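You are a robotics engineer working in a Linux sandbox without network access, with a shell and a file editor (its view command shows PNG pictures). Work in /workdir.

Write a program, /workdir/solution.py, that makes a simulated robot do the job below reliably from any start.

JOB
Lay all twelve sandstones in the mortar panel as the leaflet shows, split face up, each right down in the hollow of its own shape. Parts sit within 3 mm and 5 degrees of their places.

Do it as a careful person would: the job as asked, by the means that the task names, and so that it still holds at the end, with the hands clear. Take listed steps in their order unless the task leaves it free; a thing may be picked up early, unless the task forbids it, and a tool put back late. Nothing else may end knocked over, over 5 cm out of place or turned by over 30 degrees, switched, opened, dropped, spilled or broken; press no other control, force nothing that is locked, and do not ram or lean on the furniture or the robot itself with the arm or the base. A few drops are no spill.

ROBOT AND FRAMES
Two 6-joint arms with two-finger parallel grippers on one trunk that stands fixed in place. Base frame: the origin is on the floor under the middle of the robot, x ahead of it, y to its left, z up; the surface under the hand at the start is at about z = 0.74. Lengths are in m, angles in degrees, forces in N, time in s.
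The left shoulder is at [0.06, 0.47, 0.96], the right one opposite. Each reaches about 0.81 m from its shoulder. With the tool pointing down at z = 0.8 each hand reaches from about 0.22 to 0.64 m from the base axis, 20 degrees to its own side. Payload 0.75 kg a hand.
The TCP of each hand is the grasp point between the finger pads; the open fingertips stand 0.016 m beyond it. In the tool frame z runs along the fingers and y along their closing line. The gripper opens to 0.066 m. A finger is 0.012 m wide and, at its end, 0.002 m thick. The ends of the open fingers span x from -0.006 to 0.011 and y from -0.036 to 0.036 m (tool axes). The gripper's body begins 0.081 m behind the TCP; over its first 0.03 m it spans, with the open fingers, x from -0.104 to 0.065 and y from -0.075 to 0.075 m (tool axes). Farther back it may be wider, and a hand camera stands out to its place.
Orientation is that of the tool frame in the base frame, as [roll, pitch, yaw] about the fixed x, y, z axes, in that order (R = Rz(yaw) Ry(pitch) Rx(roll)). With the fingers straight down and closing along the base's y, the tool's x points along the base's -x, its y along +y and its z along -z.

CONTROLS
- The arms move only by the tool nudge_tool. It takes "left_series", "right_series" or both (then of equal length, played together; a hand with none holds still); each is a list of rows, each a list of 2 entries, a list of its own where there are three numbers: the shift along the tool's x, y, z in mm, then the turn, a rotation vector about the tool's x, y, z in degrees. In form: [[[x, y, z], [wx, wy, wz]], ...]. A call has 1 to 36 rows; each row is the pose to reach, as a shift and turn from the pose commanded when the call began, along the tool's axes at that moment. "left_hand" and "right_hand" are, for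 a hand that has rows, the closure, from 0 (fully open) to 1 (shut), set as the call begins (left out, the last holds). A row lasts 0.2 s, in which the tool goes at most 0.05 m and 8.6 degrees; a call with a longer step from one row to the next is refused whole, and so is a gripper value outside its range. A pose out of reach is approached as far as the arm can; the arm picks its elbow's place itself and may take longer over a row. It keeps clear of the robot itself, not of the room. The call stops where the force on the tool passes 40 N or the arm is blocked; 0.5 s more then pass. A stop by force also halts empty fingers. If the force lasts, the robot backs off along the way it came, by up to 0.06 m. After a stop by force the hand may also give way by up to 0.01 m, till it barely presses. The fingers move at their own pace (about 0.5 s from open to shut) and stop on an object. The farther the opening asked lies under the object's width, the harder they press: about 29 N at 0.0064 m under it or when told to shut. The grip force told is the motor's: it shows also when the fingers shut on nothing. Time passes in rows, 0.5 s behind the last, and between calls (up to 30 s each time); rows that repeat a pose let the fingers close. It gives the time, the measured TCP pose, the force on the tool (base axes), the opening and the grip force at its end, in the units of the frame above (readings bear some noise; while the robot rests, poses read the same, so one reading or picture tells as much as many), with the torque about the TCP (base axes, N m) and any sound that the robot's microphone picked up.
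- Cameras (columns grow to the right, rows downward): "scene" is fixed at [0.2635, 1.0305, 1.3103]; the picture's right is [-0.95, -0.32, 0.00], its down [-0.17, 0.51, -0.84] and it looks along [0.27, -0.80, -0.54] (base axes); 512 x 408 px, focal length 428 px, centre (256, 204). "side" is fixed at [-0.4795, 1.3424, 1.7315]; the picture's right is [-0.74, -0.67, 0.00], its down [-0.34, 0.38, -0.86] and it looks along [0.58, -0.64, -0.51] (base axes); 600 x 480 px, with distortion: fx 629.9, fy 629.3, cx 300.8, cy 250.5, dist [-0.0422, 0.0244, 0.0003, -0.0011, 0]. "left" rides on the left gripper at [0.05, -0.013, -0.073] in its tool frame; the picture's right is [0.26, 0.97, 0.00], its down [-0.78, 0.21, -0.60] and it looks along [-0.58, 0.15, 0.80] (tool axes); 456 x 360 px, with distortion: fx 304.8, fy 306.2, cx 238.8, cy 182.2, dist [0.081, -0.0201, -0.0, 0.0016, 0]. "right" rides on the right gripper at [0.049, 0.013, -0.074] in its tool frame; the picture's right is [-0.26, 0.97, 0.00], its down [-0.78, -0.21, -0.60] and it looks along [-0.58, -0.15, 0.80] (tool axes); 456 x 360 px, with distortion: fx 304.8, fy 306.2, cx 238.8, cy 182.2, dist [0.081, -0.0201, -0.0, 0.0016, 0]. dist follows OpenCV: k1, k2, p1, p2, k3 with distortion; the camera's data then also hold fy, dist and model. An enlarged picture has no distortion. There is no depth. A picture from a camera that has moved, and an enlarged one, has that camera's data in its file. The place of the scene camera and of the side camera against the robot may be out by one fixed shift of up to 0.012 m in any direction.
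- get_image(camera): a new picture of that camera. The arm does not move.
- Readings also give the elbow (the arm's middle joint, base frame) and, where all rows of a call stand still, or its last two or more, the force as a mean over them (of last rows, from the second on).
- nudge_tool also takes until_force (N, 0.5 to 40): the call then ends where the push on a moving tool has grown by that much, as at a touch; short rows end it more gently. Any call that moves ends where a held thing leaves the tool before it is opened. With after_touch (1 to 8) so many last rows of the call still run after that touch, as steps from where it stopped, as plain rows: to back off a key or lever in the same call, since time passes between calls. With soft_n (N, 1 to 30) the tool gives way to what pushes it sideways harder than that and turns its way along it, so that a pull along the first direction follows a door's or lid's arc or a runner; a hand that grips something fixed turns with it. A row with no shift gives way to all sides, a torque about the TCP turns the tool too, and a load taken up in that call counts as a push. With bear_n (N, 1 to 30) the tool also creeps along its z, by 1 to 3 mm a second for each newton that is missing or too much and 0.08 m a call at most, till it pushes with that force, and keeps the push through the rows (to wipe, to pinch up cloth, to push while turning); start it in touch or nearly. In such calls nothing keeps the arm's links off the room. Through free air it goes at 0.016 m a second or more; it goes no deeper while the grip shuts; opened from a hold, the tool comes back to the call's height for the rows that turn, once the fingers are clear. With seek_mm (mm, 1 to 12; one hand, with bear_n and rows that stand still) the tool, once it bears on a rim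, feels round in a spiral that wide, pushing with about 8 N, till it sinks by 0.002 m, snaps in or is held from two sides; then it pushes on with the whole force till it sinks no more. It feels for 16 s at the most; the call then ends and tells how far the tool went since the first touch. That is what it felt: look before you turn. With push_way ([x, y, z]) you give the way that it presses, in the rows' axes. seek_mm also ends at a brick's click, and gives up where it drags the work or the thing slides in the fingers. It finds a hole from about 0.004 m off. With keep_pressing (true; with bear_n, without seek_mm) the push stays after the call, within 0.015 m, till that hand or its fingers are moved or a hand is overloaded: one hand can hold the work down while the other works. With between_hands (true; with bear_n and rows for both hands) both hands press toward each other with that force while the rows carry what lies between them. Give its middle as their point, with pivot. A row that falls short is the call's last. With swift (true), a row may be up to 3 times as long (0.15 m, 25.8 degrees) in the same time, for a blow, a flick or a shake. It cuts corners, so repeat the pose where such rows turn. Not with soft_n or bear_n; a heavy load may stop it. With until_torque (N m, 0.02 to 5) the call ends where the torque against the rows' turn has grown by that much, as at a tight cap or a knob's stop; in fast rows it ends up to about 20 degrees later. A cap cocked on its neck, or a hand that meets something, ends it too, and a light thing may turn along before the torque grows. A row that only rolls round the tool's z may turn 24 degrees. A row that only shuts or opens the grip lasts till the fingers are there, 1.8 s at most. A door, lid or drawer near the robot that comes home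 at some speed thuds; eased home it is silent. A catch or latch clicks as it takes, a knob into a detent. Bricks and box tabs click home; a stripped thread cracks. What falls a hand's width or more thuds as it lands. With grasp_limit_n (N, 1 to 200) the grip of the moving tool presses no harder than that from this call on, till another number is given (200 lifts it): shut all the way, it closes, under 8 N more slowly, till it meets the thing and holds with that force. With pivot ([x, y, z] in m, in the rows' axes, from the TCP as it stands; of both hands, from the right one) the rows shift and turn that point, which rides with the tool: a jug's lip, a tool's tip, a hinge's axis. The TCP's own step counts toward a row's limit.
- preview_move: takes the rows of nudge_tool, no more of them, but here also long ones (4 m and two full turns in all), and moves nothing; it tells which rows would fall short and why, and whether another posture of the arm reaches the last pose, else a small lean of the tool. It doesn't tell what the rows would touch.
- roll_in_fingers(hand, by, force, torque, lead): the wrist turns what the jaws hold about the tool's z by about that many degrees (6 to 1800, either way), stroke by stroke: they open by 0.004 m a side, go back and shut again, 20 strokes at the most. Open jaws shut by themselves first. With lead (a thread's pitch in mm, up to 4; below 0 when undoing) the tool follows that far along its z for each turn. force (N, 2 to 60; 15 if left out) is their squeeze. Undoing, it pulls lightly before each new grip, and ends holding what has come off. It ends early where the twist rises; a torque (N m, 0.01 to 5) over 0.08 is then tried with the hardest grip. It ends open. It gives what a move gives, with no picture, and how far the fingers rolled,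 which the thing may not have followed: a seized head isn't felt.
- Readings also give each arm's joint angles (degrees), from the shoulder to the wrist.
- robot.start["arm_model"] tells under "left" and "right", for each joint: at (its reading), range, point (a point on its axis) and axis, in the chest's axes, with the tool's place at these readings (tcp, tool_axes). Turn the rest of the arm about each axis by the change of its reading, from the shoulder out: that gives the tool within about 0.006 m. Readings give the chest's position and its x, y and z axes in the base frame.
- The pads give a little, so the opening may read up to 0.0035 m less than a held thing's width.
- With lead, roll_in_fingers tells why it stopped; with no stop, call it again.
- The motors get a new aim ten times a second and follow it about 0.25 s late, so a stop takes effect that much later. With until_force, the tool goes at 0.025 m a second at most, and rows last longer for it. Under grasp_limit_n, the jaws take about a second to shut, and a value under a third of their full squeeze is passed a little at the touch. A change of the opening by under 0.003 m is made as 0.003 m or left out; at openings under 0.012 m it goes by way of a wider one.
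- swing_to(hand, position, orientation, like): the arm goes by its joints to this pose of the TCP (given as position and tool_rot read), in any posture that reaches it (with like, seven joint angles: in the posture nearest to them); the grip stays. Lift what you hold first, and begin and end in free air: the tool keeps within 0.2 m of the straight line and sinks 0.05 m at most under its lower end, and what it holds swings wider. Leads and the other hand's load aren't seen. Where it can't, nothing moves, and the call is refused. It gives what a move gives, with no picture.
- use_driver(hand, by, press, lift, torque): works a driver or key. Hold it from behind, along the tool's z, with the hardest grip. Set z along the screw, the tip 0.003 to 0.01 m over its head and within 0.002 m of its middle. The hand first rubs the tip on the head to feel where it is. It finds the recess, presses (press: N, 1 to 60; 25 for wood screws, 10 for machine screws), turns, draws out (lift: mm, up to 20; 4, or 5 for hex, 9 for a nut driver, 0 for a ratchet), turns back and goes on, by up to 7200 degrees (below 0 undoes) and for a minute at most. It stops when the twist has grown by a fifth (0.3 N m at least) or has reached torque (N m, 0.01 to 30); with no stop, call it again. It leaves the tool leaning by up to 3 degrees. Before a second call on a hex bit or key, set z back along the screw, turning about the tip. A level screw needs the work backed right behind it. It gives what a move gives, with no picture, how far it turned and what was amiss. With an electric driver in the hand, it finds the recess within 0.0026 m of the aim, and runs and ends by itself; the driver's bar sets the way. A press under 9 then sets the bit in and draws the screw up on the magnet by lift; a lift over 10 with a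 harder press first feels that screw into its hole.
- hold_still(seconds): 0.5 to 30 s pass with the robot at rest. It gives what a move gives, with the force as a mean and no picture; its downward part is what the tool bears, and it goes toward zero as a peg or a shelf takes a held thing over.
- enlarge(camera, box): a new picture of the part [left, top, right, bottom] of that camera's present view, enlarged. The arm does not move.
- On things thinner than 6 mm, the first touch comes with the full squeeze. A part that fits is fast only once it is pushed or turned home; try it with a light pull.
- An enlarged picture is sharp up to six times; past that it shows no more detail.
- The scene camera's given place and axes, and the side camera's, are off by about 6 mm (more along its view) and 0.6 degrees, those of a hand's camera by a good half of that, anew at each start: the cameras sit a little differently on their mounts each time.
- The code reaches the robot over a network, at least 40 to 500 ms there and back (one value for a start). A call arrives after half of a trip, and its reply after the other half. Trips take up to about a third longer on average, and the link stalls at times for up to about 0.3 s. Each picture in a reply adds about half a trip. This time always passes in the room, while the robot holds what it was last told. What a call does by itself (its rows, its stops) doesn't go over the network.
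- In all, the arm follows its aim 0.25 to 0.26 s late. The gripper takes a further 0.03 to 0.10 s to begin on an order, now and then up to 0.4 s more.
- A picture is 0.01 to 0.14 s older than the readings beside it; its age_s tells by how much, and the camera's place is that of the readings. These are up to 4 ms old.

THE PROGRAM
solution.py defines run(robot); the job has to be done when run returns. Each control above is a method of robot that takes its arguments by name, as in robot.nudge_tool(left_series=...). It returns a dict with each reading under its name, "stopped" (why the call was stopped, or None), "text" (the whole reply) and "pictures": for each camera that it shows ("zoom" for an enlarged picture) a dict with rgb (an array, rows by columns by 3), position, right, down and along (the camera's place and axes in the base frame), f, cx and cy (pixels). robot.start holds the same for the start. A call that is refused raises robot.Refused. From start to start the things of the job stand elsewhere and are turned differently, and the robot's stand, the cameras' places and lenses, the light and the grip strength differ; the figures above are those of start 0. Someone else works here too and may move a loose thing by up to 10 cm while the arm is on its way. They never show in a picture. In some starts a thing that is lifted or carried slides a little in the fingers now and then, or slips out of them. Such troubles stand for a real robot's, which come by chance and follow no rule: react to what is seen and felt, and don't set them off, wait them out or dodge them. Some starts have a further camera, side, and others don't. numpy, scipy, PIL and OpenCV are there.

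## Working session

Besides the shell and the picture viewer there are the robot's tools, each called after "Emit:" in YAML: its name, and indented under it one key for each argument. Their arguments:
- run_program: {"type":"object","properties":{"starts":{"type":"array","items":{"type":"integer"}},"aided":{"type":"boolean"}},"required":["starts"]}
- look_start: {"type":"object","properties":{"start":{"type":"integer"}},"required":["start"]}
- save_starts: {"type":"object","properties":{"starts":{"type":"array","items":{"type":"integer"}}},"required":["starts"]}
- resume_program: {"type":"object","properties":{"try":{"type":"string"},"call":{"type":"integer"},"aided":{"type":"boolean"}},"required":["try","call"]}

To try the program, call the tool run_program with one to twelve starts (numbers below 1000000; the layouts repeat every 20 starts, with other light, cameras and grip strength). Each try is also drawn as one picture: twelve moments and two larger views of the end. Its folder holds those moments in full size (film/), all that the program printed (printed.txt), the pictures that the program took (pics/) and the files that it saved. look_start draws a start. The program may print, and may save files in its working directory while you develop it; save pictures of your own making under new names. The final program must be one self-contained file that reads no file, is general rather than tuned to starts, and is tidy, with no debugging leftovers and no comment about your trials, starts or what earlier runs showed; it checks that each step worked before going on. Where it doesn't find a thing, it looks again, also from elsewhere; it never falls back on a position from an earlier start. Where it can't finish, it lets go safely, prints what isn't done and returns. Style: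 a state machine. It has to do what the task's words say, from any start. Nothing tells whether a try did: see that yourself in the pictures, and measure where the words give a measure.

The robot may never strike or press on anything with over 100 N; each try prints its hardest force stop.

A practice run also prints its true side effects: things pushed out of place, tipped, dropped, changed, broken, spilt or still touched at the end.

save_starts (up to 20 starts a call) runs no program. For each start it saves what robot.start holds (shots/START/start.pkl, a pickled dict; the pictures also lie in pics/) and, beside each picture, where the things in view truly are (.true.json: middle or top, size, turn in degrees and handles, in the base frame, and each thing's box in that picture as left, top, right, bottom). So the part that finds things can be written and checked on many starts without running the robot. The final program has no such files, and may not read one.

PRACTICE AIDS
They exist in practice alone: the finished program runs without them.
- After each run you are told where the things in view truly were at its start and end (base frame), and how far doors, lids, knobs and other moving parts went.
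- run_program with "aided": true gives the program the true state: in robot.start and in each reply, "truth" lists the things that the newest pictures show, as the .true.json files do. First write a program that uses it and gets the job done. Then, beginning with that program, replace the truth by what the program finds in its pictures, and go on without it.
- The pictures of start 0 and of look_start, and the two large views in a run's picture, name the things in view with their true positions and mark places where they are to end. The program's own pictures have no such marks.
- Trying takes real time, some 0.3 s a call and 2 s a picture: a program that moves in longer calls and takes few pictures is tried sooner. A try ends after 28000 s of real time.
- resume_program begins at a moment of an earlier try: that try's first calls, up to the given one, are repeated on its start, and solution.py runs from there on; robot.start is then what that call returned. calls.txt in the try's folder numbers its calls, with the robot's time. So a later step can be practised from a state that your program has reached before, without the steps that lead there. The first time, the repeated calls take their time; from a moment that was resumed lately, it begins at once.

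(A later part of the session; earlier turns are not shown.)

```bash
cd /workdir; cat src/d_arm.py src/e_table.py
```

```text
# ---------------------------------------------------------------------------------------------
# The arms
# ---------------------------------------------------------------------------------------------

SAG = np.array([0.0, 0.136, 0.135, 0.6, 0.5, 0.0])         # degrees that a joint yields per N m
FRICTION = np.array([0.25, 0.8, 0.52, 0.1, 0.1, 0.35])     # degrees by which it trails its aim
FAST, CARRY, SLOW, CREEP = 0.035, 0.018, 0.005, 0.002      # tool travel per row
LEAST_ROOM = np.array([3.0, 1.0, 8.0, 3.0, 3.0, 3.0])     # degrees to a joint's limit in any plan
AMPLE_ROOM = np.array([10.0, 8.0, 22.0, 50.0, 20.0, 15.0])
FULL_VIEW = (0, 0, 456, 360)


class Interrupted(Exception):
    """A move ended before its last row."""


class Arm:
    """One arm with its gripper and camera.

    The joints read a constant offset from where they are, and come to rest short of their aim
    by sag and friction.  Poses given to and by this class are true ones; it aims past the goal.
    """

    def __init__(self, robot, side):
        self.robot, self.side = robot, side
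        self.offsets, self.mount_error, self.tips = np.zeros(6), np.eye(4), shift(*FINGERTIPS)
        self.trim = {-1: np.zeros(6), 1: np.zeros(6)}
        self.load, self.aim, self.grey = 0.0, None, None
        self.home = hand_pose((0.33, SHOULDER[side][1], 0.98))
        self.read(robot.start)
        self.mount = inv(self.told) @ View(robot.start["pictures"][side]).told

    def read(self, reply):
        side = self.side
        self.q = np.delete(reply[side + "_joint angles"], 2) * JOINT_SIGNS[side]
        axes = Rotation.from_euler("xyz", reply[side + "_tool_rot"], degrees=True).as_matrix()
        self.told = pose(axes, reply[side + "_position"])
        self.opening = reply[side + "_opening"]
        self.reply = reply

    @property
    def hand(self):
        side, q = self.side, self.q
        return forward(side, q + self.offsets) @ inv(forward(side, q)) @ self.told @ self.tips

    def hand_at(self, q):
        return forward(self.side, q + self.offsets) @ self.tips

    def joints_for(self, T):
        """Joint readings at which the hand has this pose; None if there are none."""
        q = inverse(self.side, T @ inv(self.tips))
        return None if q is None else q - self.offsets

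    def strain(self, *poses, slack=False):
        """0 if the arm takes these poses with ease, more near its limits, infinite beyond."""
        worst = 0.0
        for T in poses:
            q = self.joints_for(T)
            if not within_limits(q, 0.0 if slack else LEAST_ROOM):
                return np.inf
            room = np.minimum(q - JOINT_LOW, JOINT_HIGH - q)
            worst = max(worst, 3.0 * (np.maximum(1.0 - room / AMPLE_ROOM, 0.0) ** 2).sum())
        return worst

    def swing(self, T):
        """Go to a pose in free air; this also tells where the motors' aim is."""
        q = self.joints_for(T)
        aim = q - SAG * gravity_torque(self.side, q, self.load)
        target = forward(self.side, aim)
        angles = Rotation.from_matrix(target[:3, :3]).as_euler("xyz", degrees=True)
        like = np.insert(aim * JOINT_SIGNS[self.side], 2, 0.0)
        self.read(self.robot.swing_to(hand=self.side, position=target[:3, 3].tolist(),
                                      orientation=angles.tolist(), like=like.tolist()))
        self.aim = aim

    def send(self, aims, **options):
        """Play these aims for the joints, one a row."""
        poses = [forward(self.side, q) for q in (self.aim, *aims)]
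        rows = []
        for a, b in zip(poses, poses[1:]):
            step = pose_twist(inv(a) @ b)
            parts = int(max(norm(step[:3]) / 0.145, norm(step[3:]) / 0.048)) + 1
            rows += [a @ twist_pose(step * (k + 1) / parts) for k in range(parts)]
        for first in range(0, len(rows), 36):
            origin = rows[first - 1] if first else poses[0]
            steps = [pose_twist(inv(origin) @ T) for T in rows[first:first + 36]]
            series = [[(1000 * s[3:]).tolist(), np.degrees(s[:3]).tolist()] for s in steps]
            self.read(self.robot.nudge_tool(**{self.side + "_series": series}, **options))
            short = [key for key in self.reply if "out of reach" in key]
            if self.reply["stopped"] or short:
                self.aim = self.q.copy()
                raise Interrupted(self.reply["stopped"] or short[0])
        self.aim = aims[-1]

    def follow(self, path, least=0.1):
        """Lead the joints along a path; returns the way that each of them turned last."""
        at, aim, aims, heading = self.q.copy(), self.aim.copy(), [], np.zeros(6)
        for q in path:
            moving = abs(q - at) > least
            heading[moving], at[moving] = np.sign(q - at)[moving], q[moving]
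            trim = np.where(heading > 0, self.trim[1], self.trim[-1])
            lag = SAG * gravity_torque(self.side, q, self.load) - heading * FRICTION + trim
            aim = np.where(moving, q - lag, aim)
            aims.append(aim)
        self.send(aims + aims[-1:])
        return heading

    def way_to(self, T, shares, bow=0.0):
        goal = self.joints_for(T)
        if not within_limits(goal, -1.5):
            raise Interrupted("out of reach")
        return joint_path(self.side, self.q, goal, shares, bow)

    def go(self, T, pace=FAST, bow=0.0, learn=False):
        """Move to a pose, easing in and out; with learn, note by how much each joint missed."""
        rough = [forward(self.side, q) for q in self.way_to(T, np.linspace(0.0, 1.0, 21), bow)]
        steps = np.array([pose_twist(inv(a) @ b) for a, b in zip(rough, rough[1:])])
        length = np.maximum(norm(steps[:, 3:], axis=1), 0.2 * norm(steps[:, :3], axis=1)).sum()
        s = np.linspace(0.0, 1.0, int(1.3 * length / pace) + 4)[1:]
        path = self.way_to(T, s - 0.7 * np.sin(2 * np.pi * s) / (2 * np.pi), bow)
        heading = self.follow(path)
        if learn:
            for way, trim in self.trim.items():
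                trim += np.where(heading == way, np.clip(0.5 * (self.q - path[-1]), -0.2, 0.2), 0.0)
                np.clip(trim, -0.8, 0.8, out=trim)

    def is_at(self, T, tolerance):
        """Whether the hand is within tolerance of a pose; it may be twice as far off in height."""
        hand = self.hand
        return (norm((hand[:3, 3] - T[:3, 3]) * [1.0, 1.0, 0.45]) < tolerance
                and np.degrees(norm(pose_twist(inv(hand) @ T)[:3])) < 750.0 * tolerance)

    def settle(self, T, tolerance=0.0011, tries=5):
        """Move to a pose in free air and correct until the hand is there."""
        for _ in range(tries):
            if self.is_at(T, tolerance):
                break
            self.go(T, SLOW, learn=True)

    def lift_clear(self, height):
        """After a stop: raise the hand by its shoulder joint, and find the motors' aim again."""
        rise = max(height - self.hand[2, 3], 0.0)
        if self.strain(raised(self.hand, rise), slack=True) < np.inf:
            self.go(raised(self.hand, rise), CARRY)
        else:
            self.follow([self.q - [0.0, 100.0 * rise * share, 0.0, 0.0, 0.0, 0.0] for share in (0.25, 0.5, 0.75, 1.0)])
        self.swing(self.hand_at(np.clip(self.q, JOINT_LOW, JOINT_HIGH)))

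    def grip(self, opening, rows=4):
        closure = float(np.clip(1.0 - opening / FULL_OPENING, 0.0, 1.0))
        self.send([self.aim] * rows, **{self.side + "_hand": closure})

    def camera_at(self, q, told):
        """True pose of the camera, from the joint readings and the pose that was told for it."""
        return forward(self.side, q + self.offsets) @ self.mount_error @ inv(forward(self.side, q)) @ told

    def look(self):
        view = View(self.robot.enlarge(camera=self.side, box=list(FULL_VIEW))["pictures"]["zoom"])
        view.arm, view.q, view.opening = self, self.q, self.opening
        self.place_view(view)
        return view

    def place_view(self, view, margin=0.0015):
        """Give a view the true poses of its camera and the hand, and blank out the fingers."""
        view.camera, view.grey = self.camera_at(view.q, view.told), self.grey
        view.hand = view.camera @ inv(self.mount) @ inv(self.mount_error) @ self.tips
        view.clear[:] = 1
        for part in both_fingers(FINGER, view.opening):
            hull = cv2.convexHull(np.int32(np.clip(view.project(apply(view.hand, part)), -9999, 9999)))
            cv2.fillConvexPoly(view.clear, hull, 0)
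            cv2.polylines(view.clear, [hull], True, 0, int(2 * margin * view.f / 0.09) + 1)

    def find_fingers(self, views):
        """Locate the fingertips in some of this camera's views; whether that worked."""
        in_hand = [copy.copy(view) for view in views]
        for view in in_hand:
            view.camera, view.clear = self.mount_error @ self.mount, np.ones_like(view.clear)
        fit = Fit(OpenFingers(), in_hand, shift(*FINGERTIPS), weights(0.2, 0.006), (0.008, 0.005, 0.003, 0.0015))
        self.tips = shift(*fit.pose[:3, 3])
        return fit.support > 0.4

    def find_grey(self, sightings):
        """Take the colour of the mortar ribs as this camera's neutral grey."""
        ribs = np.concatenate([at_height(inset(stone.hollow, -HALF_RIB), 0.0) for stone in STONES])
        self.grey = np.median(np.concatenate([view.colours(apply(fit.pose, ribs)) for view, fit in sightings]), 0)

    def pose_to_see(self, point, yaw, pitch, distance):
        """A tool pose from which the camera sees the point clear of the open fingers."""
        T = hand_pose((0.0, 0.0, 0.0), yaw, pitch)
        sight = self.mount[:3, 3] - FINGERTIPS + distance * unit(self.mount[:3, :3] @ [0.0, -0.1, 1.0])
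        T[:3, 3] = point - T[:3, :3] @ sight
        return T


OFFSET_SPREAD = np.array([0.8, 0.8, 0.8, 2.0, 2.0, 3.5])
MOUNT_SPREAD = np.array([0.005, 0.005, 0.005, 0.004, 0.004, 0.004])


def calibrate(arms, sightings, panel):
    """Fit the joint offsets, the camera mounts and the panel's place to views of the panel.

    sightings: pairs of a view and the panel's Fit in it.  Returns the panel's pose and those
    sightings that agree with the result.
    """
    floor = inv(weights(0.1, 0.0006))
    seen = [(view, inv(view.camera) @ fit.pose,
             np.linalg.cholesky(inv(inv(fit.info + weights(10.0, 0.1)) + floor)).T) for view, fit in sightings]

    def adopt(x):
        for arm, values in zip(arms, x[3:].reshape(-1, 12)):
            arm.offsets, arm.mount_error = values[:6] * OFFSET_SPREAD, twist_pose(values[6:] * MOUNT_SPREAD)
        return panel @ flat(0.02 * x[0], 0.02 * x[1], 0.0, 2.0 * x[2])

    def errors(x):
        to_panel = inv(adopt(x))
        return np.reshape([scale @ pose_twist(to_panel @ view.arm.camera_at(view.q, view.told) @ relative)
                           for view, relative, scale in seen], (-1, 6))

    x, sightings = np.zeros(3 + 12 * len(arms)), list(sightings)
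    while seen:
        x = least_squares(lambda x: np.r_[errors(x).ravel(), x], x, loss="soft_l1", f_scale=2.0, max_nfev=30).x
        misfit = norm(errors(x), axis=1) / np.sqrt(6)
        note('   misfit', misfit) #dbg
        if misfit.max() < 2.0:
            break
        del seen[misfit.argmax()], sightings[misfit.argmax()]
    return adopt(x), sightings


def calibration_poses(arm, panel, count):
    """Poses high over the panel that differ as much as possible in every joint."""
    random = np.random.default_rng(0)
    poses, joints = [], []
    for _ in range(4000):
        T = arm.pose_to_see(panel[:3, 3] + [*random.uniform(-0.05, 0.05, 2), 0.0], random.uniform(-180, 180),
                            random.uniform(-30, 25), random.uniform(0.22, 0.48))
        q = arm.joints_for(T)
        if 0.865 < T[2, 3] < 1.04 and 0.28 < T[0, 3] < 0.58 and within_limits(q, 6.0) and q[2] < 125 and q[4] > 25:
            poses.append(T)
            joints.append(q / [15.0, 20.0, 25.0, 25.0, 25.0, 60.0])
    if not poses:
        return []
    joints = np.array(joints)
    chosen = [int(norm(joints - joints.mean(0), axis=1).argmin())]
    while len(chosen) < min(count, len(poses)):
        chosen.append(int(norm(joints[:, None] - joints[chosen], axis=2).min(1).argmax()))
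    return [poses[k] for k in chosen[:1] + sorted(chosen[1:], key=lambda k: joints[k, 5])]


# ---------------------------------------------------------------------------------------------
# What is on the table
# ---------------------------------------------------------------------------------------------

BOARD_Z = TABLE_Z + BOARD_HEIGHT
TRAVEL_Z, CARRY_Z = 0.83, 0.808    # lowest point of the hand on its way, empty and with a stone
WORK_CORNER, WORK_SIZE, WORK_CELL = np.array([0.2, -0.45]), np.array([0.55, 1.25]), 0.005


def room_to_surroundings(points):
    """Distance from the robot's stand and from the back of the table, where the leaflet leans."""
    x, z = points[:, 0], points[:, 2]
    return min(np.maximum(x - 0.2, z - 0.845).min(), (0.7 + 0.5 * (z - TABLE_Z) - x).min())


class Table:
    """Where the panel and the stones were last seen, and where the table top is bare."""

    def __init__(self):
        self.panel, self.loose, self.laid = None, {}, []
        self.bare = None

    def stones(self, without=None):
        """Stones with their poses."""
        stones = [*self.loose.items(), *((stone, self.panel @ stone.seat) for stone in self.laid)]
        return [(stone, T) for stone, T in stones if stone is not without]

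    def room(self, points, without=None):
        """How far the nearest of the points is from anything that they should not touch."""
        middle, spread = points.mean(0), norm(np.ptp(points, axis=0))
        gaps = [points[:, 2].min() - BOARD_Z, room_to_surroundings(points), PANEL.distance(self.panel, points).min()]
        gaps += [stone.distance(T, points).min() - 0.001 for stone, T in self.stones(without)
                 if norm(T[:3, 3] - middle) < spread + 0.07]
        return min(gaps)

    def fits_hand(self, T, opening, without=None):
        """Whether the hand, opened so far, touches nothing at this pose."""
        return (self.room(apply(T, np.concatenate(both_fingers(FINGER, opening))), without) > 0.001
                and self.room(apply(T, HAND_BODY), without) > 0.008)

    def could_lie_at(self, point):
        """Whether the middle of a loose stone's underside could be at this point."""
        x, y, z = abs(apply(inv(self.panel), point) - [0.0, 0.0, -PANEL_HEIGHT])
        in_frame = z < PANEL_HEIGHT - 0.006 and -0.025 < max([x, y] - PANEL_OUTLINE[2]) < 0.01
        in_stone = any(norm(apply(self.panel, stone.seat[:3, 3]) - point) < 0.022 for stone in self.laid)
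        return room_to_surroundings(point[None]) > -0.02 and not in_frame and not in_stone

    def note(self, stone, T):
        """A loose stone has been seen at pose T, so no other lies there."""
        self.loose = {other: U for other, U in self.loose.items() if norm(U[:3, 3] - T[:3, 3]) > 0.03}
        self.loose[stone] = levelled(T) if tilt_of(T) < 3.5 else T

    def is_seated(self, stone, T):
        """Whether a stone at pose T is right down in its hollow."""
        error = inv(self.panel @ stone.seat) @ T
        return (norm(error[:2, 3]) < 0.0028 and abs(error[2, 3]) < 0.003
                and tilt_of(error) < 3.5 and abs(yaw_of(error)) < 4.0)

    def map_bare(self, views):
        """Note for each cell of the work area how far the bare table top reaches round it."""
        maps = [view.from_above(WORK_CORNER, WORK_SIZE, TABLE_Z, WORK_CELL) for view in views]
        hues = np.array([-np.diff(image - view.grey) for (image, _), view in zip(maps, views)])
        known = np.array([known for _, known in maps])
        wooden = known & (norm(hues - np.median(hues[known], axis=0), axis=-1) < 0.15)
        bare = np.pad(np.uint8(wooden.sum(0) > 0.6 * known.sum(0)), 1)
        self.bare = WORK_CELL * cv2.distanceTransform(cv2.medianBlur(bare, 3), cv2.DIST_L2, 5)[1:-1, 1:-1]

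    def bare_round(self, points):
        cells = np.rint((points[:, :2] - WORK_CORNER) / WORK_CELL).astype(int)
        columns, rows = np.clip(cells, 0, np.array(self.bare.shape[::-1]) - 1).T
        return self.bare[rows, columns]

    def free_spots(self, stone):
        """Places on the bare table where this stone could lie any way round."""
        spots = at_height(lattice(WORK_CORNER, WORK_CORNER + WORK_SIZE, 0.025), TABLE_Z + 0.02)
        free = self.bare_round(spots) > stone.radius + 0.012
        for body, T in [(PANEL, self.panel), *self.stones(without=stone)]:
            free &= body.distance(T, spots) > stone.radius + 0.02
        return spots[free, :2]


def viewpoint(arm, table, point, distance, unlike=None):
    """A pose from which an arm's camera sees a point well, from another side than a given pose."""
    options = []
    for yaw in range(-180, 180, 20):
        for pitch in (-28, -18, -8, 2, 12, 22):
            for far in (1.0, 1.25, 1.5):
                T = arm.pose_to_see(point, yaw, pitch, far * distance)
                cost = arm.strain(T) + ((pitch + 12) / 18) ** 2 + 5.0 * (far - 1.0)
                if cost < np.inf and T[2, 3] > TRAVEL_Z:
                    cost += abs(arm.joints_for(T) - arm.q).max() / 150
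                    if unlike is not None:
                        cost += 5.0 * max(0.0, unlike[:2, 0] @ T[:2, 0])
                    options.append((cost, T))
    options.sort(key=lambda option: option[0])
    return next((T for _, T in options if table.room(apply(T, HAND_BODY)) > 0.03), None)
```

```bash
cd /workdir; cat src/f_plan.py dev/dbg.py
```

```text
# ---------------------------------------------------------------------------------------------
# Choosing grips.  A cost rates how awkward something is; what can't be done costs infinity.
# ---------------------------------------------------------------------------------------------

RELEASE_GAP = 0.005   # by which the fingers open inside the joints between the stones
DETOUR_COST = 3.0     # of putting a stone down on the table and taking it anew
PULL_COST = 7.0       # laying that is more awkward than this calls for drawing the panel nearer
PULL_LIMIT = 0.036    # by no more than this


class Grip:
    """A way to take a stone by its two parallel sides.

    hand: the pose of the hand in the stone's frame; skew and roll turn it out of square with
    the stone, which then has to give as the fingers shut.
    """

    def __init__(self, stone, flip, pitch, along, height, skew=0.0, roll=0.0):
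        tip = np.array([along, stone.mid_y, height + 0.003 * abs(np.sin(np.radians(pitch)))])
        self.square = hand_pose(tip, flip, pitch)
        self.hand = about(tip, turn(Z, skew) @ turn(X, roll)) @ self.square
        self.depth = stone.height - tip[2]
        self.cost = (pitch / 24) ** 2 + (along / 0.011) ** 2 + abs(skew) / 3 + abs(roll) / 2


@functools.cache
def grips(stone, laying):
    """Shallow and square grips for laying, or any grips for fetching; the easiest first."""
    first, last = stone.outline[[0, 3], 0].max() + 0.012, stone.outline[[1, 2], 0].min() - 0.012
    alongs = np.unique(np.clip([-0.018, -0.012, -0.006, 0.0, 0.006, 0.012, 0.018], first, last))
    pitches = (-30, -24, -16, -8, 0, 8, 16, 24, 30, 35, 40, 44)
    if laying:
        ways = [(0.0155, 0, 0)]
    else:
        ways = itertools.product((0.011, 0.0155), (0, -8, 8, -16, 16, -24, 24), (0, -6, 6, -12, 12))
    options = [Grip(stone, flip, pitch, along, *way)
               for way in ways for flip in (0, 180) for pitch in pitches for along in alongs]
    return sorted(options, key=lambda grip: grip.cost - grip.depth)


def way_out(hand):
    """The direction in which open fingers leave a stone: as near to upward as they can."""
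    return unit(Z - hand[2, 1] * hand[:3, 1])


def put_cost(arm, table, stone, hand, slack=False):
    """Cost of bringing a stone down to this pose of the hand, and of letting go there.

    With slack, the margins that a plan keeps for errors of measurement may be used up.
    """
    cost = arm.strain(hand, raised(hand, 0.055), slack=slack)
    if cost < np.inf and table.fits_hand(raised(hand, 0.002 * slack), stone.width + RELEASE_GAP, stone):
        return cost
    return np.inf


def plan_lay(arm, table, stone, hold, slack=False):
    """Cost of laying a stone that has pose hold in the hand, and its pose in the panel's frame.

    Where the arm can't reach otherwise, the stone comes down with one long side first.
    """
    best = np.inf, None
    for roll in (0, -3, 3, -6, 6):
        if abs(roll) < best[0]:
            rise = stone.width / 2 * np.sin(np.radians(abs(roll)))
            seat = stone.seat @ shift(z=rise) @ about(stone.mid_y * Y, turn(X, roll))
            cost = abs(roll) + put_cost(arm, table, stone, table.panel @ seat @ inv(hold), slack)
            best = min(best, (cost, seat), key=lambda option: option[0])
    return best


def ways_to_lay(arms, table, stone, within=2.5):
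    """Cost, arm and grip of the easiest ways to lay a stone, wherever it may come from."""
    ways, least = [], np.inf
    for grip in grips(stone, True):
        if grip.cost > least + within:
            break
        for arm in arms:
            cost = grip.cost + plan_lay(arm, table, stone, inv(grip.hand))[0]
            ways.append((cost, arm, grip))
            least = min(least, cost)
    return sorted((way for way in ways if way[0] < least + within), key=lambda way: way[0])


def lay_cost(arms, table, stone):
    return min((way[0] for way in ways_to_lay(arms, table, stone, 1e-6)), default=np.inf)


def pick_opening(table, stone, place, grip):
    """The widest opening with which the fingers get round a stone at this place, or None."""
    hand = place @ grip.hand
    for opening in (FULL_OPENING, stone.width + 0.016, stone.width + 0.008):
        fingers = apply(hand, np.concatenate(both_fingers(FINGER, opening)))
        if (opening <= FULL_OPENING and stone.distance(place, fingers).min() > 0.0015
                and all(table.fits_hand(shift(*back * way_out(hand)) @ hand, opening, stone) for back in (0.0, 0.02))):
            return opening
    return None


def plan_pick(arms, table, stone, detour_cost, avoid=()):
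    """Arm, grip and opening for taking a stone; one that can go on to lay it unless that is awkward."""
    place, best, plan = table.loose[stone], np.inf, None
    detour = detour_cost + min(lay_cost(arms, table, stone), 20.0)
    for laying in (True, False):
        for grip in grips(stone, laying):
            base = grip.cost + (0.0 if laying else detour)
            if base >= best:
                break
            hand = place @ grip.hand
            for arm in arms:
                cost = base + arm.strain(hand, raised(hand, 0.05))
                cost += sum(3.0 for failed in avoid if norm(failed.hand - grip.hand) < 0.2)
                if laying and cost < best:
                    cost += plan_lay(arm, table, stone, inv(grip.hand))[0]
                opening = pick_opening(table, stone, place, grip) if cost < best else None
                if opening:
                    best, plan = cost, (arm, grip, opening)
    return plan


def plan_set_down(arm, arms, table, stone, hold):
    """A pose on the bare table for a held stone, from which it can then be taken for laying."""
    ways = ways_to_lay(arms, table, stone)[:12] or [(0.0, arm, grips(stone, True)[0])]
    ends = np.array([arm.hand[:2, 3], (table.panel @ stone.seat)[:2, 3]])
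    spots = sorted((3.0 * norm(ends - spot, axis=1).sum(), *spot) for spot in table.free_spots(stone))
    leans = [(0.0, np.eye(4))] + [(angle / 3, turn(axis, way * angle))
                                  for angle in (10, 20, 30) for axis in (X, Y) for way in (-1, 1)]
    best, plan = np.inf, None
    for (awkward, lean), (far, x, y) in itertools.product(leans, spots):
        for yaw in range(0, 360, 30) if awkward + far + ways[0][0] < best else ():
            place = flat(x, y, TABLE_Z, yaw)
            release = raised(place @ lean, -apply(lean, stone.foot)[:, 2].min())
            first = awkward + far + put_cost(arm, table, stone, release @ inv(hold))
            for cost, other, grip in ways:
                if first + cost < best:
                    cost += first + other.strain(place @ grip.hand, raised(place @ grip.hand, 0.06))
                    if cost < best and pick_opening(table, stone, place, grip):
                        best, plan = cost, release
    return plan


def plan_pull(arms, table, stones, home):
    """A short shift of the panel from its first place that eases the laying of these stones."""
    rim = at_height(np.concatenate([np.linspace(a, b, 12) for a, b in
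                                    zip(PANEL_OUTLINE, np.roll(PANEL_OUTLINE, -1, 0))]), -0.005)
    best, plan = sum(min(lay_cost(arms, table, stone), 20.0) for stone in stones) - 2.0, None
    for way in range(0, 360, 20):
        moved = copy.copy(table)
        moved.panel = pose(table.panel[:3, :3], home[:3, 3] + PULL_LIMIT * rot(Z, way) @ X)
        points = apply(moved.panel, rim)
        ahead = points[PANEL.distance(table.panel, points) > 0.02]
        if (len(ahead) == 0 or table.bare_round(ahead).min() > 0.0) and all(
                stone.distance(T, points).min() > 0.005 for stone, T in table.loose.items()):
            cost = sum(min(lay_cost(arms, moved, stone), 20.0) for stone in stones)
            if cost < best:
                best, plan = cost, moved.panel[:3, 3] - table.panel[:3, 3]
    return plan


def plan_hook(arms, table, way):
    """Arm and hand pose for drawing the panel along by a corner of an empty hollow."""
    local, heading = table.panel[:2, :2].T @ way[:2], np.degrees(np.arctan2(way[1], way[0]))
    options = []
    for stone in (stone for stone in STONES if stone not in table.laid):
        walls = -inward_normals(stone.hollow)
        for k, corner in enumerate(inset(stone.hollow, 0.01)):
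            if np.linalg.solve(np.c_[walls[k], walls[k - 1]], local).min() > -0.15 and corner @ local > 0.02:
                aside = abs(corner[0] * local[1] - corner[1] * local[0])
                for arm, (flip, pitch) in itertools.product(arms, ((0, 10), (180, -10))):
                    hand = hand_pose(apply(table.panel, [*corner, -0.01]), heading + flip, pitch)
                    if table.fits_hand(raised(hand, 0.013), 0.0):
                        strain = arm.strain(hand, raised(hand, 0.07), shift(*0.08 * way) @ hand)
                        options.append((aside / 0.01 + strain, arm, hand))
    cost, arm, hand = min(options, key=lambda option: option[0], default=(np.inf, None, None))
    return (arm, hand) if cost < np.inf else None


# development logging, appended to the program for practice runs
import os, pickle
np.set_printoptions(suppress=True, linewidth=200, precision=1)
_LOG = None; _N = [0, 0]
def note(*a):
    if _LOG: print(*a, file=_LOG, flush=True)
def mm(T): t = pose_twist(T); return np.r_[np.degrees(t[:3]), t[3:] * 1000]
def desc(g):
    e = Rotation.from_matrix((g.hand @ inv(g.square))[:3, :3]).as_euler('xyz', degrees=True); pit = np.degrees(np.arcsin(g.square[2, 0]))
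    return 'p%d a%d h%d' % (round(-pit), round(g.square[0, 3] * 1000), round(g.square[2, 3] * 1000)) + (' s%d r%d' % (round(e[2]), round(e[0])) if abs(e).max() > 1 else '')
def shot(tag, fit):
    if not _LOG: return
    o = 0
    for s in getattr(fit, 'searches', []):
        im = np.uint8(255 * (s.view.rgb[..., ::-1] / 255.) ** .7).copy()
        for u, w in zip(s.view.project(apply(fit.pose, s.points)), getattr(fit, 'supports', np.zeros(9999))[o:o + s.count]):
            if abs(u).max() < 1e4: cv2.circle(im, (int(u[0] * 16), int(u[1] * 16)), 14, (0, int(255 * min(1, w * 1.3)), int(255 * (1 - w))), -1, cv2.LINE_AA, 4)
        o += s.count; cv2.imwrite('dbg/%03d_%s_v%d.jpg' % (_N[1], tag, s.view.n), im); _N[1] += 1
def shot_map(table):
    if _LOG: cv2.imwrite('dbg/%03d_bare.jpg' % _N[1], np.uint8(np.clip(table.bare * 2500 + 60 * (table.bare > 0), 0, 255))); _N[1] += 1
class _Counted:
    def __init__(s, r): s.__dict__.update(r=r, start=r.start, Refused=r.Refused, n=0)
    def __getattr__(s, name):
        def call(**k):
            s.n += 1; r = getattr(s.r, name)(**k)
            if r.get('stopped'): note('!! stopped', r['stopped'][:200])
            snd = [(a, b) for a, b in r.items() if 'sound' in a or 'heard' in a]
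            if snd: note('!! sound', snd)
            return r
        return call
def start_logging(robot):
    global _LOG
    _LOG = open('notes.txt', 'w'); os.makedirs('dbg', exist_ok=True); rb = _Counted(robot); F = open('views.pkl', 'wb'); look = Arm.look
    def logged(self):
        v = look(self); v.n = _N[0]; _N[0] += 1; d = dict(v.__dict__); d['side'] = d.pop('arm').side; del d['log']
        d['rgb'] = cv2.imencode('.png', d['rgb'])[1]; d['clear'] = cv2.imencode('.png', d['clear'])[1]; d['call'] = rb.n
        pickle.dump(d, F); F.flush(); note('     v%d call %d' % (v.n, rb.n)); return v
    Arm.look = logged
    return rb
```

```bash
cd /workdir; cat src/g_job.py
```

```text
# ---------------------------------------------------------------------------------------------
# The job
# ---------------------------------------------------------------------------------------------

PATIENCE = 90         # states that may be spent on one stone
HOVER = 0.032         # height of a stone over its seat while it is aligned
FEEL = np.array([[0, 0], [0, 0], [2, 0], [-2, 0], [0, 2], [0, -2]]) / 1000   # tried in turn at a rim


def survey_points(sweep):
    """Points to look at for each arm, in a zigzag over the work area; each sweep is a little offset."""
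    x, y = [(0.0, 0.0), (0.03, 0.1), (-0.04, 0.05), (0.04, -0.05)][sweep % 4]
    points = [np.array([ahead + x, aside + y, RIB_Z]) for k, aside in enumerate(np.arange(-0.3, 0.71, 0.2))
              for ahead in (0.38, 0.6)[::1 if k % 2 else -1]]
    return {"left": [p for p in points if p[1] > 0.02], "right": [p for p in points if p[1] <= 0.02]}


class Job:
    """The state machine.  Each state is a method that does one step and returns the next state."""

    def __init__(self, robot):
        self.robot, self.table = robot, Table()
        self.arms = [Arm(robot, side) for side in ("left", "right")]
        self.arm = self.arms[0]       # the arm that is out; the other waits at its home
        self.stone = None             # the stone whose turn it is
        self.hold = None              # its pose in the hand, while it is held
        self.lost_at = None           # where it was when it went missing
        self.goal = None              # pose of the hand at which it sits in its hollow
        self.panel_home = None
        self.clues = []               # fits of things that may be stones and weren't seen from near
        self.failed_grips, self.abandoned, self.confirmed = [], [], []
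        self.count = collections.Counter()

    def run(self):
        state = self.start
        while state is not None:
            note('--', state.__name__, STONES.index(self.stone) if self.stone else '', self.arm.side, 't=%.0f' % self.arm.reply['t']) #dbg
            if self.tally("states") > PATIENCE and state not in (self.set_down, self.recover):
                state = self.abandon
            try:
                state = state()
            except (Interrupted, self.robot.Refused) as trouble:
                note('!! trouble', repr(trouble)) #dbg
                state = self.recover if self.tally("troubles") < 12 else None
        self.report()

    def tally(self, what):
        """Count one more of something for the present stone."""
        self.count[what, self.stone] += 1
        return self.count[what, self.stone]

    def report(self):
        missing = [stone.name for stone in STONES if stone not in self.table.laid]
        print("Not laid: " + ", ".join(missing) if missing else "All twelve stones are laid.")

    # -- moving and looking ---------------------------------------------------------------------

    def extent(self):
        """Points of the hand and of what it holds, in the hand's frame."""
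        held = [] if self.hold is None else [apply(self.hold, self.stone.corners)]
        return np.concatenate([HAND_BODY, *both_fingers(FINGER, self.arm.opening), *held])

    def travel(self, T):
        """Rise to a safe height, cross over and come down to a pose of the hand."""
        arm, extent = self.arm, self.extent()
        floor, pace = (TRAVEL_Z, FAST) if self.hold is None else (CARRY_Z, CARRY)
        rise, fall = (max(floor - apply(U, extent)[:, 2].min(), 0.0) for U in (arm.hand, T))
        if rise > 0.005:
            arm.go(raised(arm.hand, rise), CARRY)
        for bow in (0.0, 0.04, 0.08, 0.14):
            way = arm.way_to(raised(T, fall), np.linspace(0.0, 1.0, 21), bow)[2:-2]
            swept = np.concatenate([apply(arm.hand_at(q), extent) for q in way])
            if room_to_surroundings(swept) > 0.0 and swept[:, 2].min() > floor - 0.008:
                break
        if bow: note('   bow', bow, '%.3f %.3f' % (room_to_surroundings(swept), swept[:, 2].min())) #dbg
        arm.go(raised(T, fall), pace, bow)
        if fall > 0.002:
            arm.go(T, CARRY)

    def use(self, arm):
        """Make this the arm that is out."""
        if arm is not self.arm:
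            self.travel(self.arm.home)
            self.arm = arm
        return arm

    def nearest_arm(self, point):
        return min(self.arms, key=lambda arm: norm(SHOULDER[arm.side] - point))

    def views_of(self, points, distance):
        """A view of each point by the arm that is out, each from another side than the last."""
        views, T = [], None
        for point in points:
            T = viewpoint(self.arm, self.table, point, distance, unlike=T)
            if T is not None:
                self.travel(T)
                views.append(self.arm.look())
        return views

    def panel_in(self, view):
        """The panel's pose as a near view shows it; None if the panel isn't where it was."""
        hidden_by = self.table.stones() + ([] if self.hold is None else [(self.stone, view.hand @ self.hold)])
        hold = weights((0.3, 0.3, 0.7), (0.003, 0.003, 0.001))
        fit = Fit(PANEL, [view], self.table.panel, hold, (0.006, 0.004, 0.002), hidden_by)
        note('   panel %.2f %.2f %d' % (fit.support, fit.weakest, fit.seen), mm(inv(self.table.panel) @ fit.pose)); shot('panel', fit) #dbg
        if fit.seen < 20:
            return self.table.panel
        return fit.pose if fit.weakest > 0.35 else None

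    def register(self, views):
        """Update the panel's pose from near views and make them agree with it; whether it was there."""
        poses = [self.panel_in(view) for view in views]
        if not poses or any(T is None for T in poses):
            return False
        mean = np.mean([pose_twist(inv(self.table.panel) @ T) for T in poses], axis=0)
        self.table.panel = levelled(self.table.panel @ twist_pose(mean), RIB_Z)
        for view, T in zip(views, poses):
            view.camera = self.table.panel @ inv(T) @ view.camera
        return True

    def take_stock(self, views, stones, centre, radius, heights, thorough=False):
        """Note where the views show any of these stones within a circle."""
        table = self.table

        def wanted_at(point):
            return norm(point[:2] - centre[:2]) < radius and table.could_lie_at(point)

        known = [(stone, T) for stone, T in table.loose.items() if stone in stones]
        laid = [(stone, table.panel @ stone.seat) for stone in table.laid]
        found, places = recognise(views, stones, known, wanted_at, heights, laid, thorough)
        self.clues = [clue for clue in self.clues if not wanted_at(clue.pose[:3, 3])]
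        if thorough:
            table.loose = {stone: T for stone, T in table.loose.items() if not wanted_at(T[:3, 3])}
        else:
            self.clues += [fit for fit in places if fit.merit > 0.35]
        for stone, fit in found.items():
            table.note(stone, fit.pose)
            note('   found', STONES.index(stone), '%.2f' % fit.merit, fit.pose[:3, 3] * 1000, 'yaw %.0f tilt %.0f' % (yaw_of(fit.pose), tilt_of(fit.pose))); thorough and shot('found', fit) #dbg

    def examine(self, point):
        """Look at a place from near, and note what stone lies there."""
        views = self.views_of([point + 0.015 * Z] * 2, 0.19)
        if PANEL.distance(self.table.panel, point[None])[0] < 0.02:
            self.register(views)
        stones = [stone for stone in STONES if stone not in self.table.laid]
        self.take_stock(views, stones, point, 0.04, [max(point[2], TABLE_Z) + 0.025], thorough=True)

    def holding(self):
        return self.hold is not None and self.arm.opening > 0.02

    def measure_hold(self, view, guesses=()):
        """Find the held stone's pose in the hand; whether the view showed it."""
        def best(guesses):
            hold = weights((3.0, 6.0, 3.0), (0.006, 0.002, 0.003))
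            fits = [Fit(self.stone, [view], view.hand @ guess, hold, (0.008, 0.005, 0.003, 0.002)) for guess in guesses]
            return max(fits, key=lambda fit: fit.score + fit.weakest)

        fit = best([self.hold, *guesses])
        if fit.weakest < 0.6:
            fit = best([self.hold, *guesses] + [turn(Y, angle) @ self.hold @ shift(x, 0.0, z) for angle in range(-60, 61, 15)
                                                for x in (-0.012, 0.0, 0.012) for z in (0.0, -0.006)])
        note('   hold %.2f %.2f %d col %.1f' % (fit.support, fit.weakest, fit.seen, face_error(self.stone, [view], fit.pose)), mm(inv(view.hand @ self.hold) @ fit.pose), 'open %.1f' % (1000 * (self.arm.opening - self.stone.width))); shot('hold', fit) #dbg
        if fit.support > 0.5:
            self.hold = inv(view.hand) @ fit.pose
        return fit.support > 0.5

    def let_go(self, opening):
        """Open the fingers so far, note the stone where it then lies and draw the hand out."""
        arm = self.arm
        self.table.note(self.stone, arm.hand @ self.hold)
        self.hold, arm.load = None, 0.0
        arm.grip(opening)
        self.back_out()

    def back_out(self):
        arm = self.arm
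        arm.go(shift(*0.025 * way_out(arm.hand)) @ arm.hand, SLOW)
        arm.grip(FULL_OPENING)

    # -- states: getting to know the table --------------------------------------------------------

    def start(self):
        for arm in self.arms:
            arm.swing(arm.home)
        return self.find_panel

    def find_panel(self):
        """Find the panel roughly: with the fixed cameras, else with a hand's camera from above."""
        def views():
            for camera in ("scene", "side"):
                if camera in self.robot.start["pictures"]:
                    yield View(self.robot.get_image(camera=camera)["pictures"][camera])
            for y in (0.15, 0.35, -0.05):
                yield from self.views_of([np.array([0.48, y, RIB_Z])], 0.36)

        self.travel(self.arm.home)
        laid = [(stone, stone.seat) for stone in self.table.laid]
        for view in views():
            fit = search_panel(view, laid)
            note('   panel search', fit and (fit.support, fit.seen, fit.pose[:3, 3])) #dbg
            if fit is not None and fit.support > 0.42 and fit.seen > 100:
                self.table.panel = levelled(fit.pose, RIB_Z)
                return self.calibrate if self.panel_home is None else self.locate_panel
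        return self.find_panel if self.tally("panel searches") < 3 else self.finish

    def calibrate(self):
        """View the panel in many postures to learn each arm's joint offsets and camera mount."""
        table, sightings = self.table, []
        for arm in reversed(self.arms):
            self.use(arm)
            for T in calibration_poses(arm, table.panel, 9):
                self.travel(T)
                view = arm.look()
                fit = search_panel(view, near=table.panel)
                if fit is not None and fit.support > 0.45:
                    sightings.append((view, fit))
        table.panel, sightings = calibrate(self.arms, sightings, table.panel)
        for arm in self.arms:
            own = [(view, fit) for view, fit in sightings if view.arm is arm]
            if len(own) < 5 or not arm.find_fingers([view for view, _ in own]):
                return self.find_panel if self.tally("calibrations") < 3 else self.finish
            arm.find_grey(own)
            note('   ', arm.side, len(own), arm.tips[:3, 3] * 1000, arm.offsets, mm(arm.mount_error)) #dbg
        self.panel_home = table.panel
        note('   panel at', table.panel[:3, 3] * 1000, yaw_of(table.panel)) #dbg
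        return self.survey

    def locate_panel(self):
        """Find the panel exactly after it has been moved."""
        table = self.table
        if self.hold is None:
            self.use(self.nearest_arm(table.panel[:3, 3]))
        laid = [(stone, stone.seat) for stone in table.laid]
        for view in self.views_of([table.panel[:3, 3]] * 2, 0.3):
            fit = search_panel(view, laid, near=table.panel)
            note('   panel search', fit and (fit.support, fit.weakest, fit.seen, mm(inv(table.panel) @ fit.pose))) #dbg
            if fit is not None and fit.weakest > 0.45 and fit.seen > 60:
                table.panel = levelled(fit.pose, RIB_Z)
                return self.choose if self.hold is None else self.carry
        return self.find_panel

    def survey(self):
        """Look over the whole work area for the stones and for bare table."""
        points, views = survey_points(self.count["surveys"]), []
        self.count["surveys"] += 1
        for arm in sorted(self.arms, key=lambda arm: arm is not self.arm):
            self.use(arm)
            views += self.views_of(points[arm.side], 0.33)
        self.table.map_bare(views)
        shot_map(self.table) #dbg
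        stones = [stone for stone in STONES if stone not in self.table.laid]
        self.take_stock(views, stones, WORK_CORNER + WORK_SIZE / 2, 0.75, [BOARD_Z + 0.023])
        return self.choose

    def choose(self):
        """Take the next stone in the leaflet's order."""
        todo = [stone for stone in STONES if stone not in self.table.laid + self.abandoned]
        if not todo:
            return self.check_all
        if self.stone is not todo[0]:
            self.stone, self.failed_grips, self.lost_at = todo[0], [], None
        if self.count["pulls"] < 3 and any(lay_cost(self.arms, self.table, stone) > PULL_COST for stone in todo):
            return self.pull_panel
        return self.inspect if self.stone in self.table.loose else self.search

    def pull_panel(self):
        """Draw the panel a little nearer, with the shut fingers in a corner of a hollow."""
        table = self.table
        self.count["pulls"] += 1
        hard = [stone for stone in STONES if stone not in table.laid and lay_cost(self.arms, table, stone) > 1.0]
        move = plan_pull(self.arms, table, hard, self.panel_home)
        hook = None if move is None or norm(move) < 0.008 else plan_hook(self.arms, table, unit(move))
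        note('   pull', move, hook and hook[1][:3, 3]) #dbg
        if hook is None:
            return self.choose
        arm, hand, way = self.use(hook[0]), hook[1], unit(move)
        self.travel(raised(hand, 0.03))
        if self.panel_in(arm.look()) is None:
            return self.locate_panel
        arm.grip(0.0)
        arm.settle(raised(hand, 0.018), 0.002)
        arm.go(hand, SLOW)
        distance, gone = norm(move) + 0.006, 0.0
        for aim in np.arange(0.012, distance + 0.045, 0.006):
            if gone > distance - 0.003 or aim - gone > 0.045:
                break
            arm.go(shift(*aim * way - 0.35 * (aim - gone) * Z) @ hand, SLOW)
            gone = (arm.hand[:3, 3] - hand[:3, 3]) @ way
            note('   pulled %.0f %.1f' % (aim * 1000, gone * 1000), (arm.hand[:3, 3] - hand[:3, 3]) * 1000, arm.reply[arm.side + '_contact_force']) #dbg
        arm.go(shift(*(gone - 0.005) * way) @ hand, SLOW)
        self.back_out()
        table.panel = shift(*max(gone - 0.006, 0.0) * way) @ table.panel
        return self.locate_panel

    # -- states: finding and taking a stone -------------------------------------------------------

    def inspect(self):
        """Look from near at where the stone was last seen."""
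        table, stone = self.table, self.stone
        point, plan = table.loose[stone][:3, 3], plan_pick(self.arms, table, stone, DETOUR_COST)
        self.use(plan[0] if plan else self.nearest_arm(point))
        self.examine(point)
        if stone not in table.loose:
            self.lost_at = point
            return self.search
        return self.check if table.is_seated(stone, table.loose[stone]) else self.pick

    def search(self):
        """Look for a missing stone: round its last place, at likely things, then everywhere."""
        table, stone = self.table, self.stone
        clues = best_first(clue for clue in self.clues
                           if norm(np.subtract(TINTS[clue.body.colour], TINTS[stone.colour])[:2]) < 0.1)
        clues.sort(key=lambda clue: (clue.body.colour != stone.colour, clue.merit > 0.68))
        if self.lost_at is not None:
            point, self.lost_at = self.lost_at, None
            self.use(self.nearest_arm(point))
            stones = [other for other in STONES if other not in table.laid and
                      (other not in table.loose or norm(table.loose[other][:3, 3] - point) < 0.18)]
            self.take_stock(self.views_of([point] * 3, 0.3), stones, point, 0.18, [BOARD_Z + 0.02, RIB_Z + 0.03])
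        elif clues and self.tally("clues") % 6:
            self.clues.remove(clues[0])
            self.use(self.nearest_arm(clues[0].pose[:3, 3]))
            self.examine(clues[0].pose[:3, 3])
            if stone in table.loose:
                return self.pick
        else:
            return self.survey if self.tally("surveys") < 4 else self.abandon
        return self.inspect if stone in table.loose else self.search

    def pick(self):
        """Take the stone, after a last look at it from between the open fingers."""
        table, stone = self.table, self.stone
        detour_cost = DETOUR_COST * (1 + self.count["set down", stone])
        plan = plan_pick(self.arms, table, stone, detour_cost, self.failed_grips)
        if plan is None:
            return self.abandon
        arm, grip, opening = self.use(plan[0]), *plan[1:]
        note('   grip', arm.side, desc(grip), 'cost %.1f' % grip.cost, 'lay' if grip in grips(stone, True) else 'fetch', opening, arm.joints_for(table.loose[stone] @ grip.hand)) #dbg
        place = table.loose[stone]
        back = shift(*(grip.depth + 0.012) * way_out(place @ grip.hand))
        self.travel(back @ place @ grip.hand)
        view = arm.look()
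        fit = Fit(stone, [view], place, weights((1.0, 1.0, 3.0), (0.005, 0.005, 0.002)), (0.009, 0.005, 0.003, 0.002))
        note('   pre %.2f %.2f %d col %.1f' % (fit.support, fit.weakest, fit.seen, face_error(stone, [view], fit.pose)), mm(inv(place) @ fit.pose)); shot('pre', fit) #dbg
        if fit.weakest < 0.45 or face_error(stone, [view], fit.pose) > 3.5:
            self.failed_grips.append(grip)
            return self.inspect
        table.note(stone, fit.pose)
        place = table.loose[stone]
        hand = place @ grip.hand
        if opening < FULL_OPENING:
            arm.grip(opening)
        arm.settle(back @ hand, 0.0015)
        arm.go(hand, SLOW, learn=True)
        arm.settle(hand, 0.0018, tries=2)
        note('   down', mm(inv(place) @ arm.hand @ inv(grip.hand)), arm.reply[arm.side + '_contact_force']) #dbg
        if arm.hand[2, 3] - hand[2, 3] < 0.004:
            self.hold = inv(arm.hand) @ place
            arm.grip(0.0)
            note('   shut %.1f' % (1000 * (arm.opening - stone.width)), mm(inv(place) @ arm.hand @ inv(grip.hand))) #dbg
        if self.hold is None or not -0.005 < arm.opening - stone.width < 0.014:
            self.hold = None
            self.failed_grips.append(grip)
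            arm.grip(opening)
            self.back_out()
            return self.inspect
        del table.loose[stone]
        arm.load = stone.mass
        self.failed_grips.append(grip)
        arm.go(shift(*0.03 * way_out(hand)) @ hand, SLOW)
        along, _, height = (inv(self.hold) @ inv(grip.hand))[:3, 3]
        askew, self.hold = self.hold, inv(shift(along, 0.0, height) @ grip.square)
        if not self.holding():
            return self.recover
        return self.carry if self.measure_hold(arm.look(), [askew]) else self.set_down

    # -- states: laying it ------------------------------------------------------------------------

    def carry(self):
        """Bring the stone over its hollow, if it can be laid as it is held."""
        cost, seat = plan_lay(self.arm, self.table, self.stone, self.hold, slack=True)
        note('   lay cost %.1f' % cost, mm(inv(self.hold) @ FINGERS_DOWN)) #dbg
        if cost > lay_cost(self.arms, self.table, self.stone) + DETOUR_COST * (1 + self.count["set down", self.stone]) or cost == np.inf:
            return self.set_down
        self.travel(raised(self.table.panel @ seat @ inv(self.hold), HOVER))
        return self.align

    def align(self):
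        """Measure the held stone and the hollow in one picture, and aim accordingly."""
        arm, table, stone = self.arm, self.table, self.stone
        if not self.holding():
            return self.recover
        view = arm.look()
        if not self.measure_hold(view):
            return self.set_down
        panel = self.panel_in(view)
        if panel is None:
            return self.locate_panel
        cost, seat = plan_lay(arm, table, stone, self.hold, slack=True)
        if cost == np.inf:
            return self.set_down
        feel = FEEL[self.count["blocked", stone] % len(FEEL)]
        self.goal = levelled(panel) @ shift(*feel) @ seat @ inv(self.hold)
        if not arm.is_at(raised(self.goal, HOVER), 0.007):
            arm.go(raised(self.goal, HOVER), SLOW)
            return self.align
        return self.insert

    def insert(self):
        """Lower the stone gently into its hollow, and let go if it went right down."""
        arm, stone = self.arm, self.stone
        arm.settle(raised(self.goal, 0.018))
        note('   over', mm(inv(self.goal @ self.hold) @ arm.hand @ self.hold)) #dbg
        arm.go(raised(self.goal, -0.003), CREEP)
        note('   in', mm(inv(self.goal @ self.hold) @ arm.hand @ self.hold), arm.reply[arm.side + '_contact_force']) #dbg
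        if not self.holding():
            return self.recover
        if arm.hand[2, 3] - self.goal[2, 3] > 0.0045:
            arm.go(raised(self.goal, HOVER), SLOW)
            return self.align if self.tally("blocked") % len(FEEL) else self.set_down
        self.let_go(stone.width + RELEASE_GAP)
        return self.check

    def set_down(self):
        """Put the stone on the bare table, turned so that it can be taken for laying."""
        arm, table, stone = self.arm, self.table, self.stone
        if not self.holding():
            return self.recover
        self.tally("set down")
        for _ in range(3):
            place = plan_set_down(arm, self.arms, table, stone, self.hold)
            note('   set down at', place is not None and (place[:3, 3], yaw_of(place), tilt_of(place))) #dbg
            if place is None:
                place = self.below()
                break
            self.travel(raised(place @ inv(self.hold), 0.025))
            if not self.holding():
                return self.recover
            before = self.hold
            self.measure_hold(arm.look())
            if abs(apply(inv(before) @ self.hold, stone.corners) - stone.corners).max() < 0.005:
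                break
        arm.go(raised(place @ inv(self.hold), -0.003), SLOW)
        note('   put', mm(inv(place) @ arm.hand @ self.hold)) #dbg
        self.let_go(min(stone.width + 0.02, FULL_OPENING))
        table.note(stone, levelled(table.loose[stone], TABLE_Z))
        self.failed_grips = []
        return self.pick

    def below(self):
        """The held stone's pose once it has come straight down on whatever is under it."""
        place = self.arm.hand @ self.hold
        while self.table.room(apply(place, self.stone.corners)) > 0.001:
            place = raised(place, -0.002)
        return place

    def check(self):
        """See from two sides that the stone is right down in its hollow."""
        table, stone = self.table, self.stone
        views = self.views_of([apply(table.panel @ stone.seat, 0.02 * Z)] * 2, 0.18)
        if not self.register(views):
            return self.locate_panel
        if not self.seen_seated(stone, views):
            return self.inspect if self.tally("doubts") < 6 else self.abandon
        del table.loose[stone]
        table.laid.append(stone)
        return self.choose

    def seen_seated(self, stone, views):
        seat = self.table.panel @ stone.seat
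        fit = Fit(stone, views, seat, weights(4.0, 0.004), (0.006, 0.004, 0.002), self.table.stones(without=stone))
        note('   seat', STONES.index(stone), '%.2f %.2f %d col %.1f' % (fit.support, fit.weakest, fit.seen, face_error(stone, views, fit.pose)), mm(inv(seat) @ fit.pose)); shot('seat', fit) #dbg
        return fit.weakest > 0.4 and face_error(stone, views, fit.pose) < 3.5 and self.table.is_seated(stone, fit.pose)

    # -- states: ending, and troubles ---------------------------------------------------------------

    def check_all(self):
        """Look over the finished panel; a stone that seems amiss is checked again from near."""
        table, self.stone = self.table, None
        self.use(self.nearest_arm(table.panel[:3, 3]))
        views = self.views_of(apply(table.panel, [[x, 0.0, 0.01] for x in (-0.09, -0.09, 0.09, 0.09)]), 0.25)
        if not self.register(views):
            return self.locate_panel
        for stone in [stone for stone in table.laid if stone not in self.confirmed]:
            self.confirmed.append(stone)
            if not self.seen_seated(stone, showing(views, apply(table.panel @ stone.seat, stone.height * Z))):
                table.laid.remove(stone)
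                table.note(stone, table.panel @ stone.seat)
        return self.finish if len(table.laid + self.abandoned) == len(STONES) else self.choose

    def recover(self):
        """After a stop or a lost stone: get the hand into free air and take up the work again."""
        arm, table = self.arm, self.table
        if arm.aim is None:
            return self.start
        if self.hold is not None:
            arm.grip(0.0)
            if not self.holding():
                point = (arm.hand @ self.hold)[:3, 3]
                note('!! lost the stone at', point) #dbg
                table.loose.pop(self.stone, None)
                self.hold, self.lost_at, arm.load = None, np.r_[point[:2], BOARD_Z], 0.0
        arm.lift_clear(TRAVEL_Z + 0.03)
        if self.hold is not None:
            table.loose.pop(self.stone, None)
            return self.carry if self.measure_hold(arm.look()) else self.set_down
        arm.grip(FULL_OPENING)
        if self.panel_home is None:
            return self.find_panel
        return self.survey if table.bare is None else self.choose

    def abandon(self):
        """Leave a stone that can't be laid, and go on with the others."""
        if self.stone is None:
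            return self.finish()
        if self.holding():
            self.set_down()
        self.abandoned.append(self.stone)
        self.stone = None
        return self.choose

    def finish(self):
        self.travel(self.arm.home)
        return None


def run(robot):
    robot = start_logging(robot) #dbg
    Job(robot).run()
```

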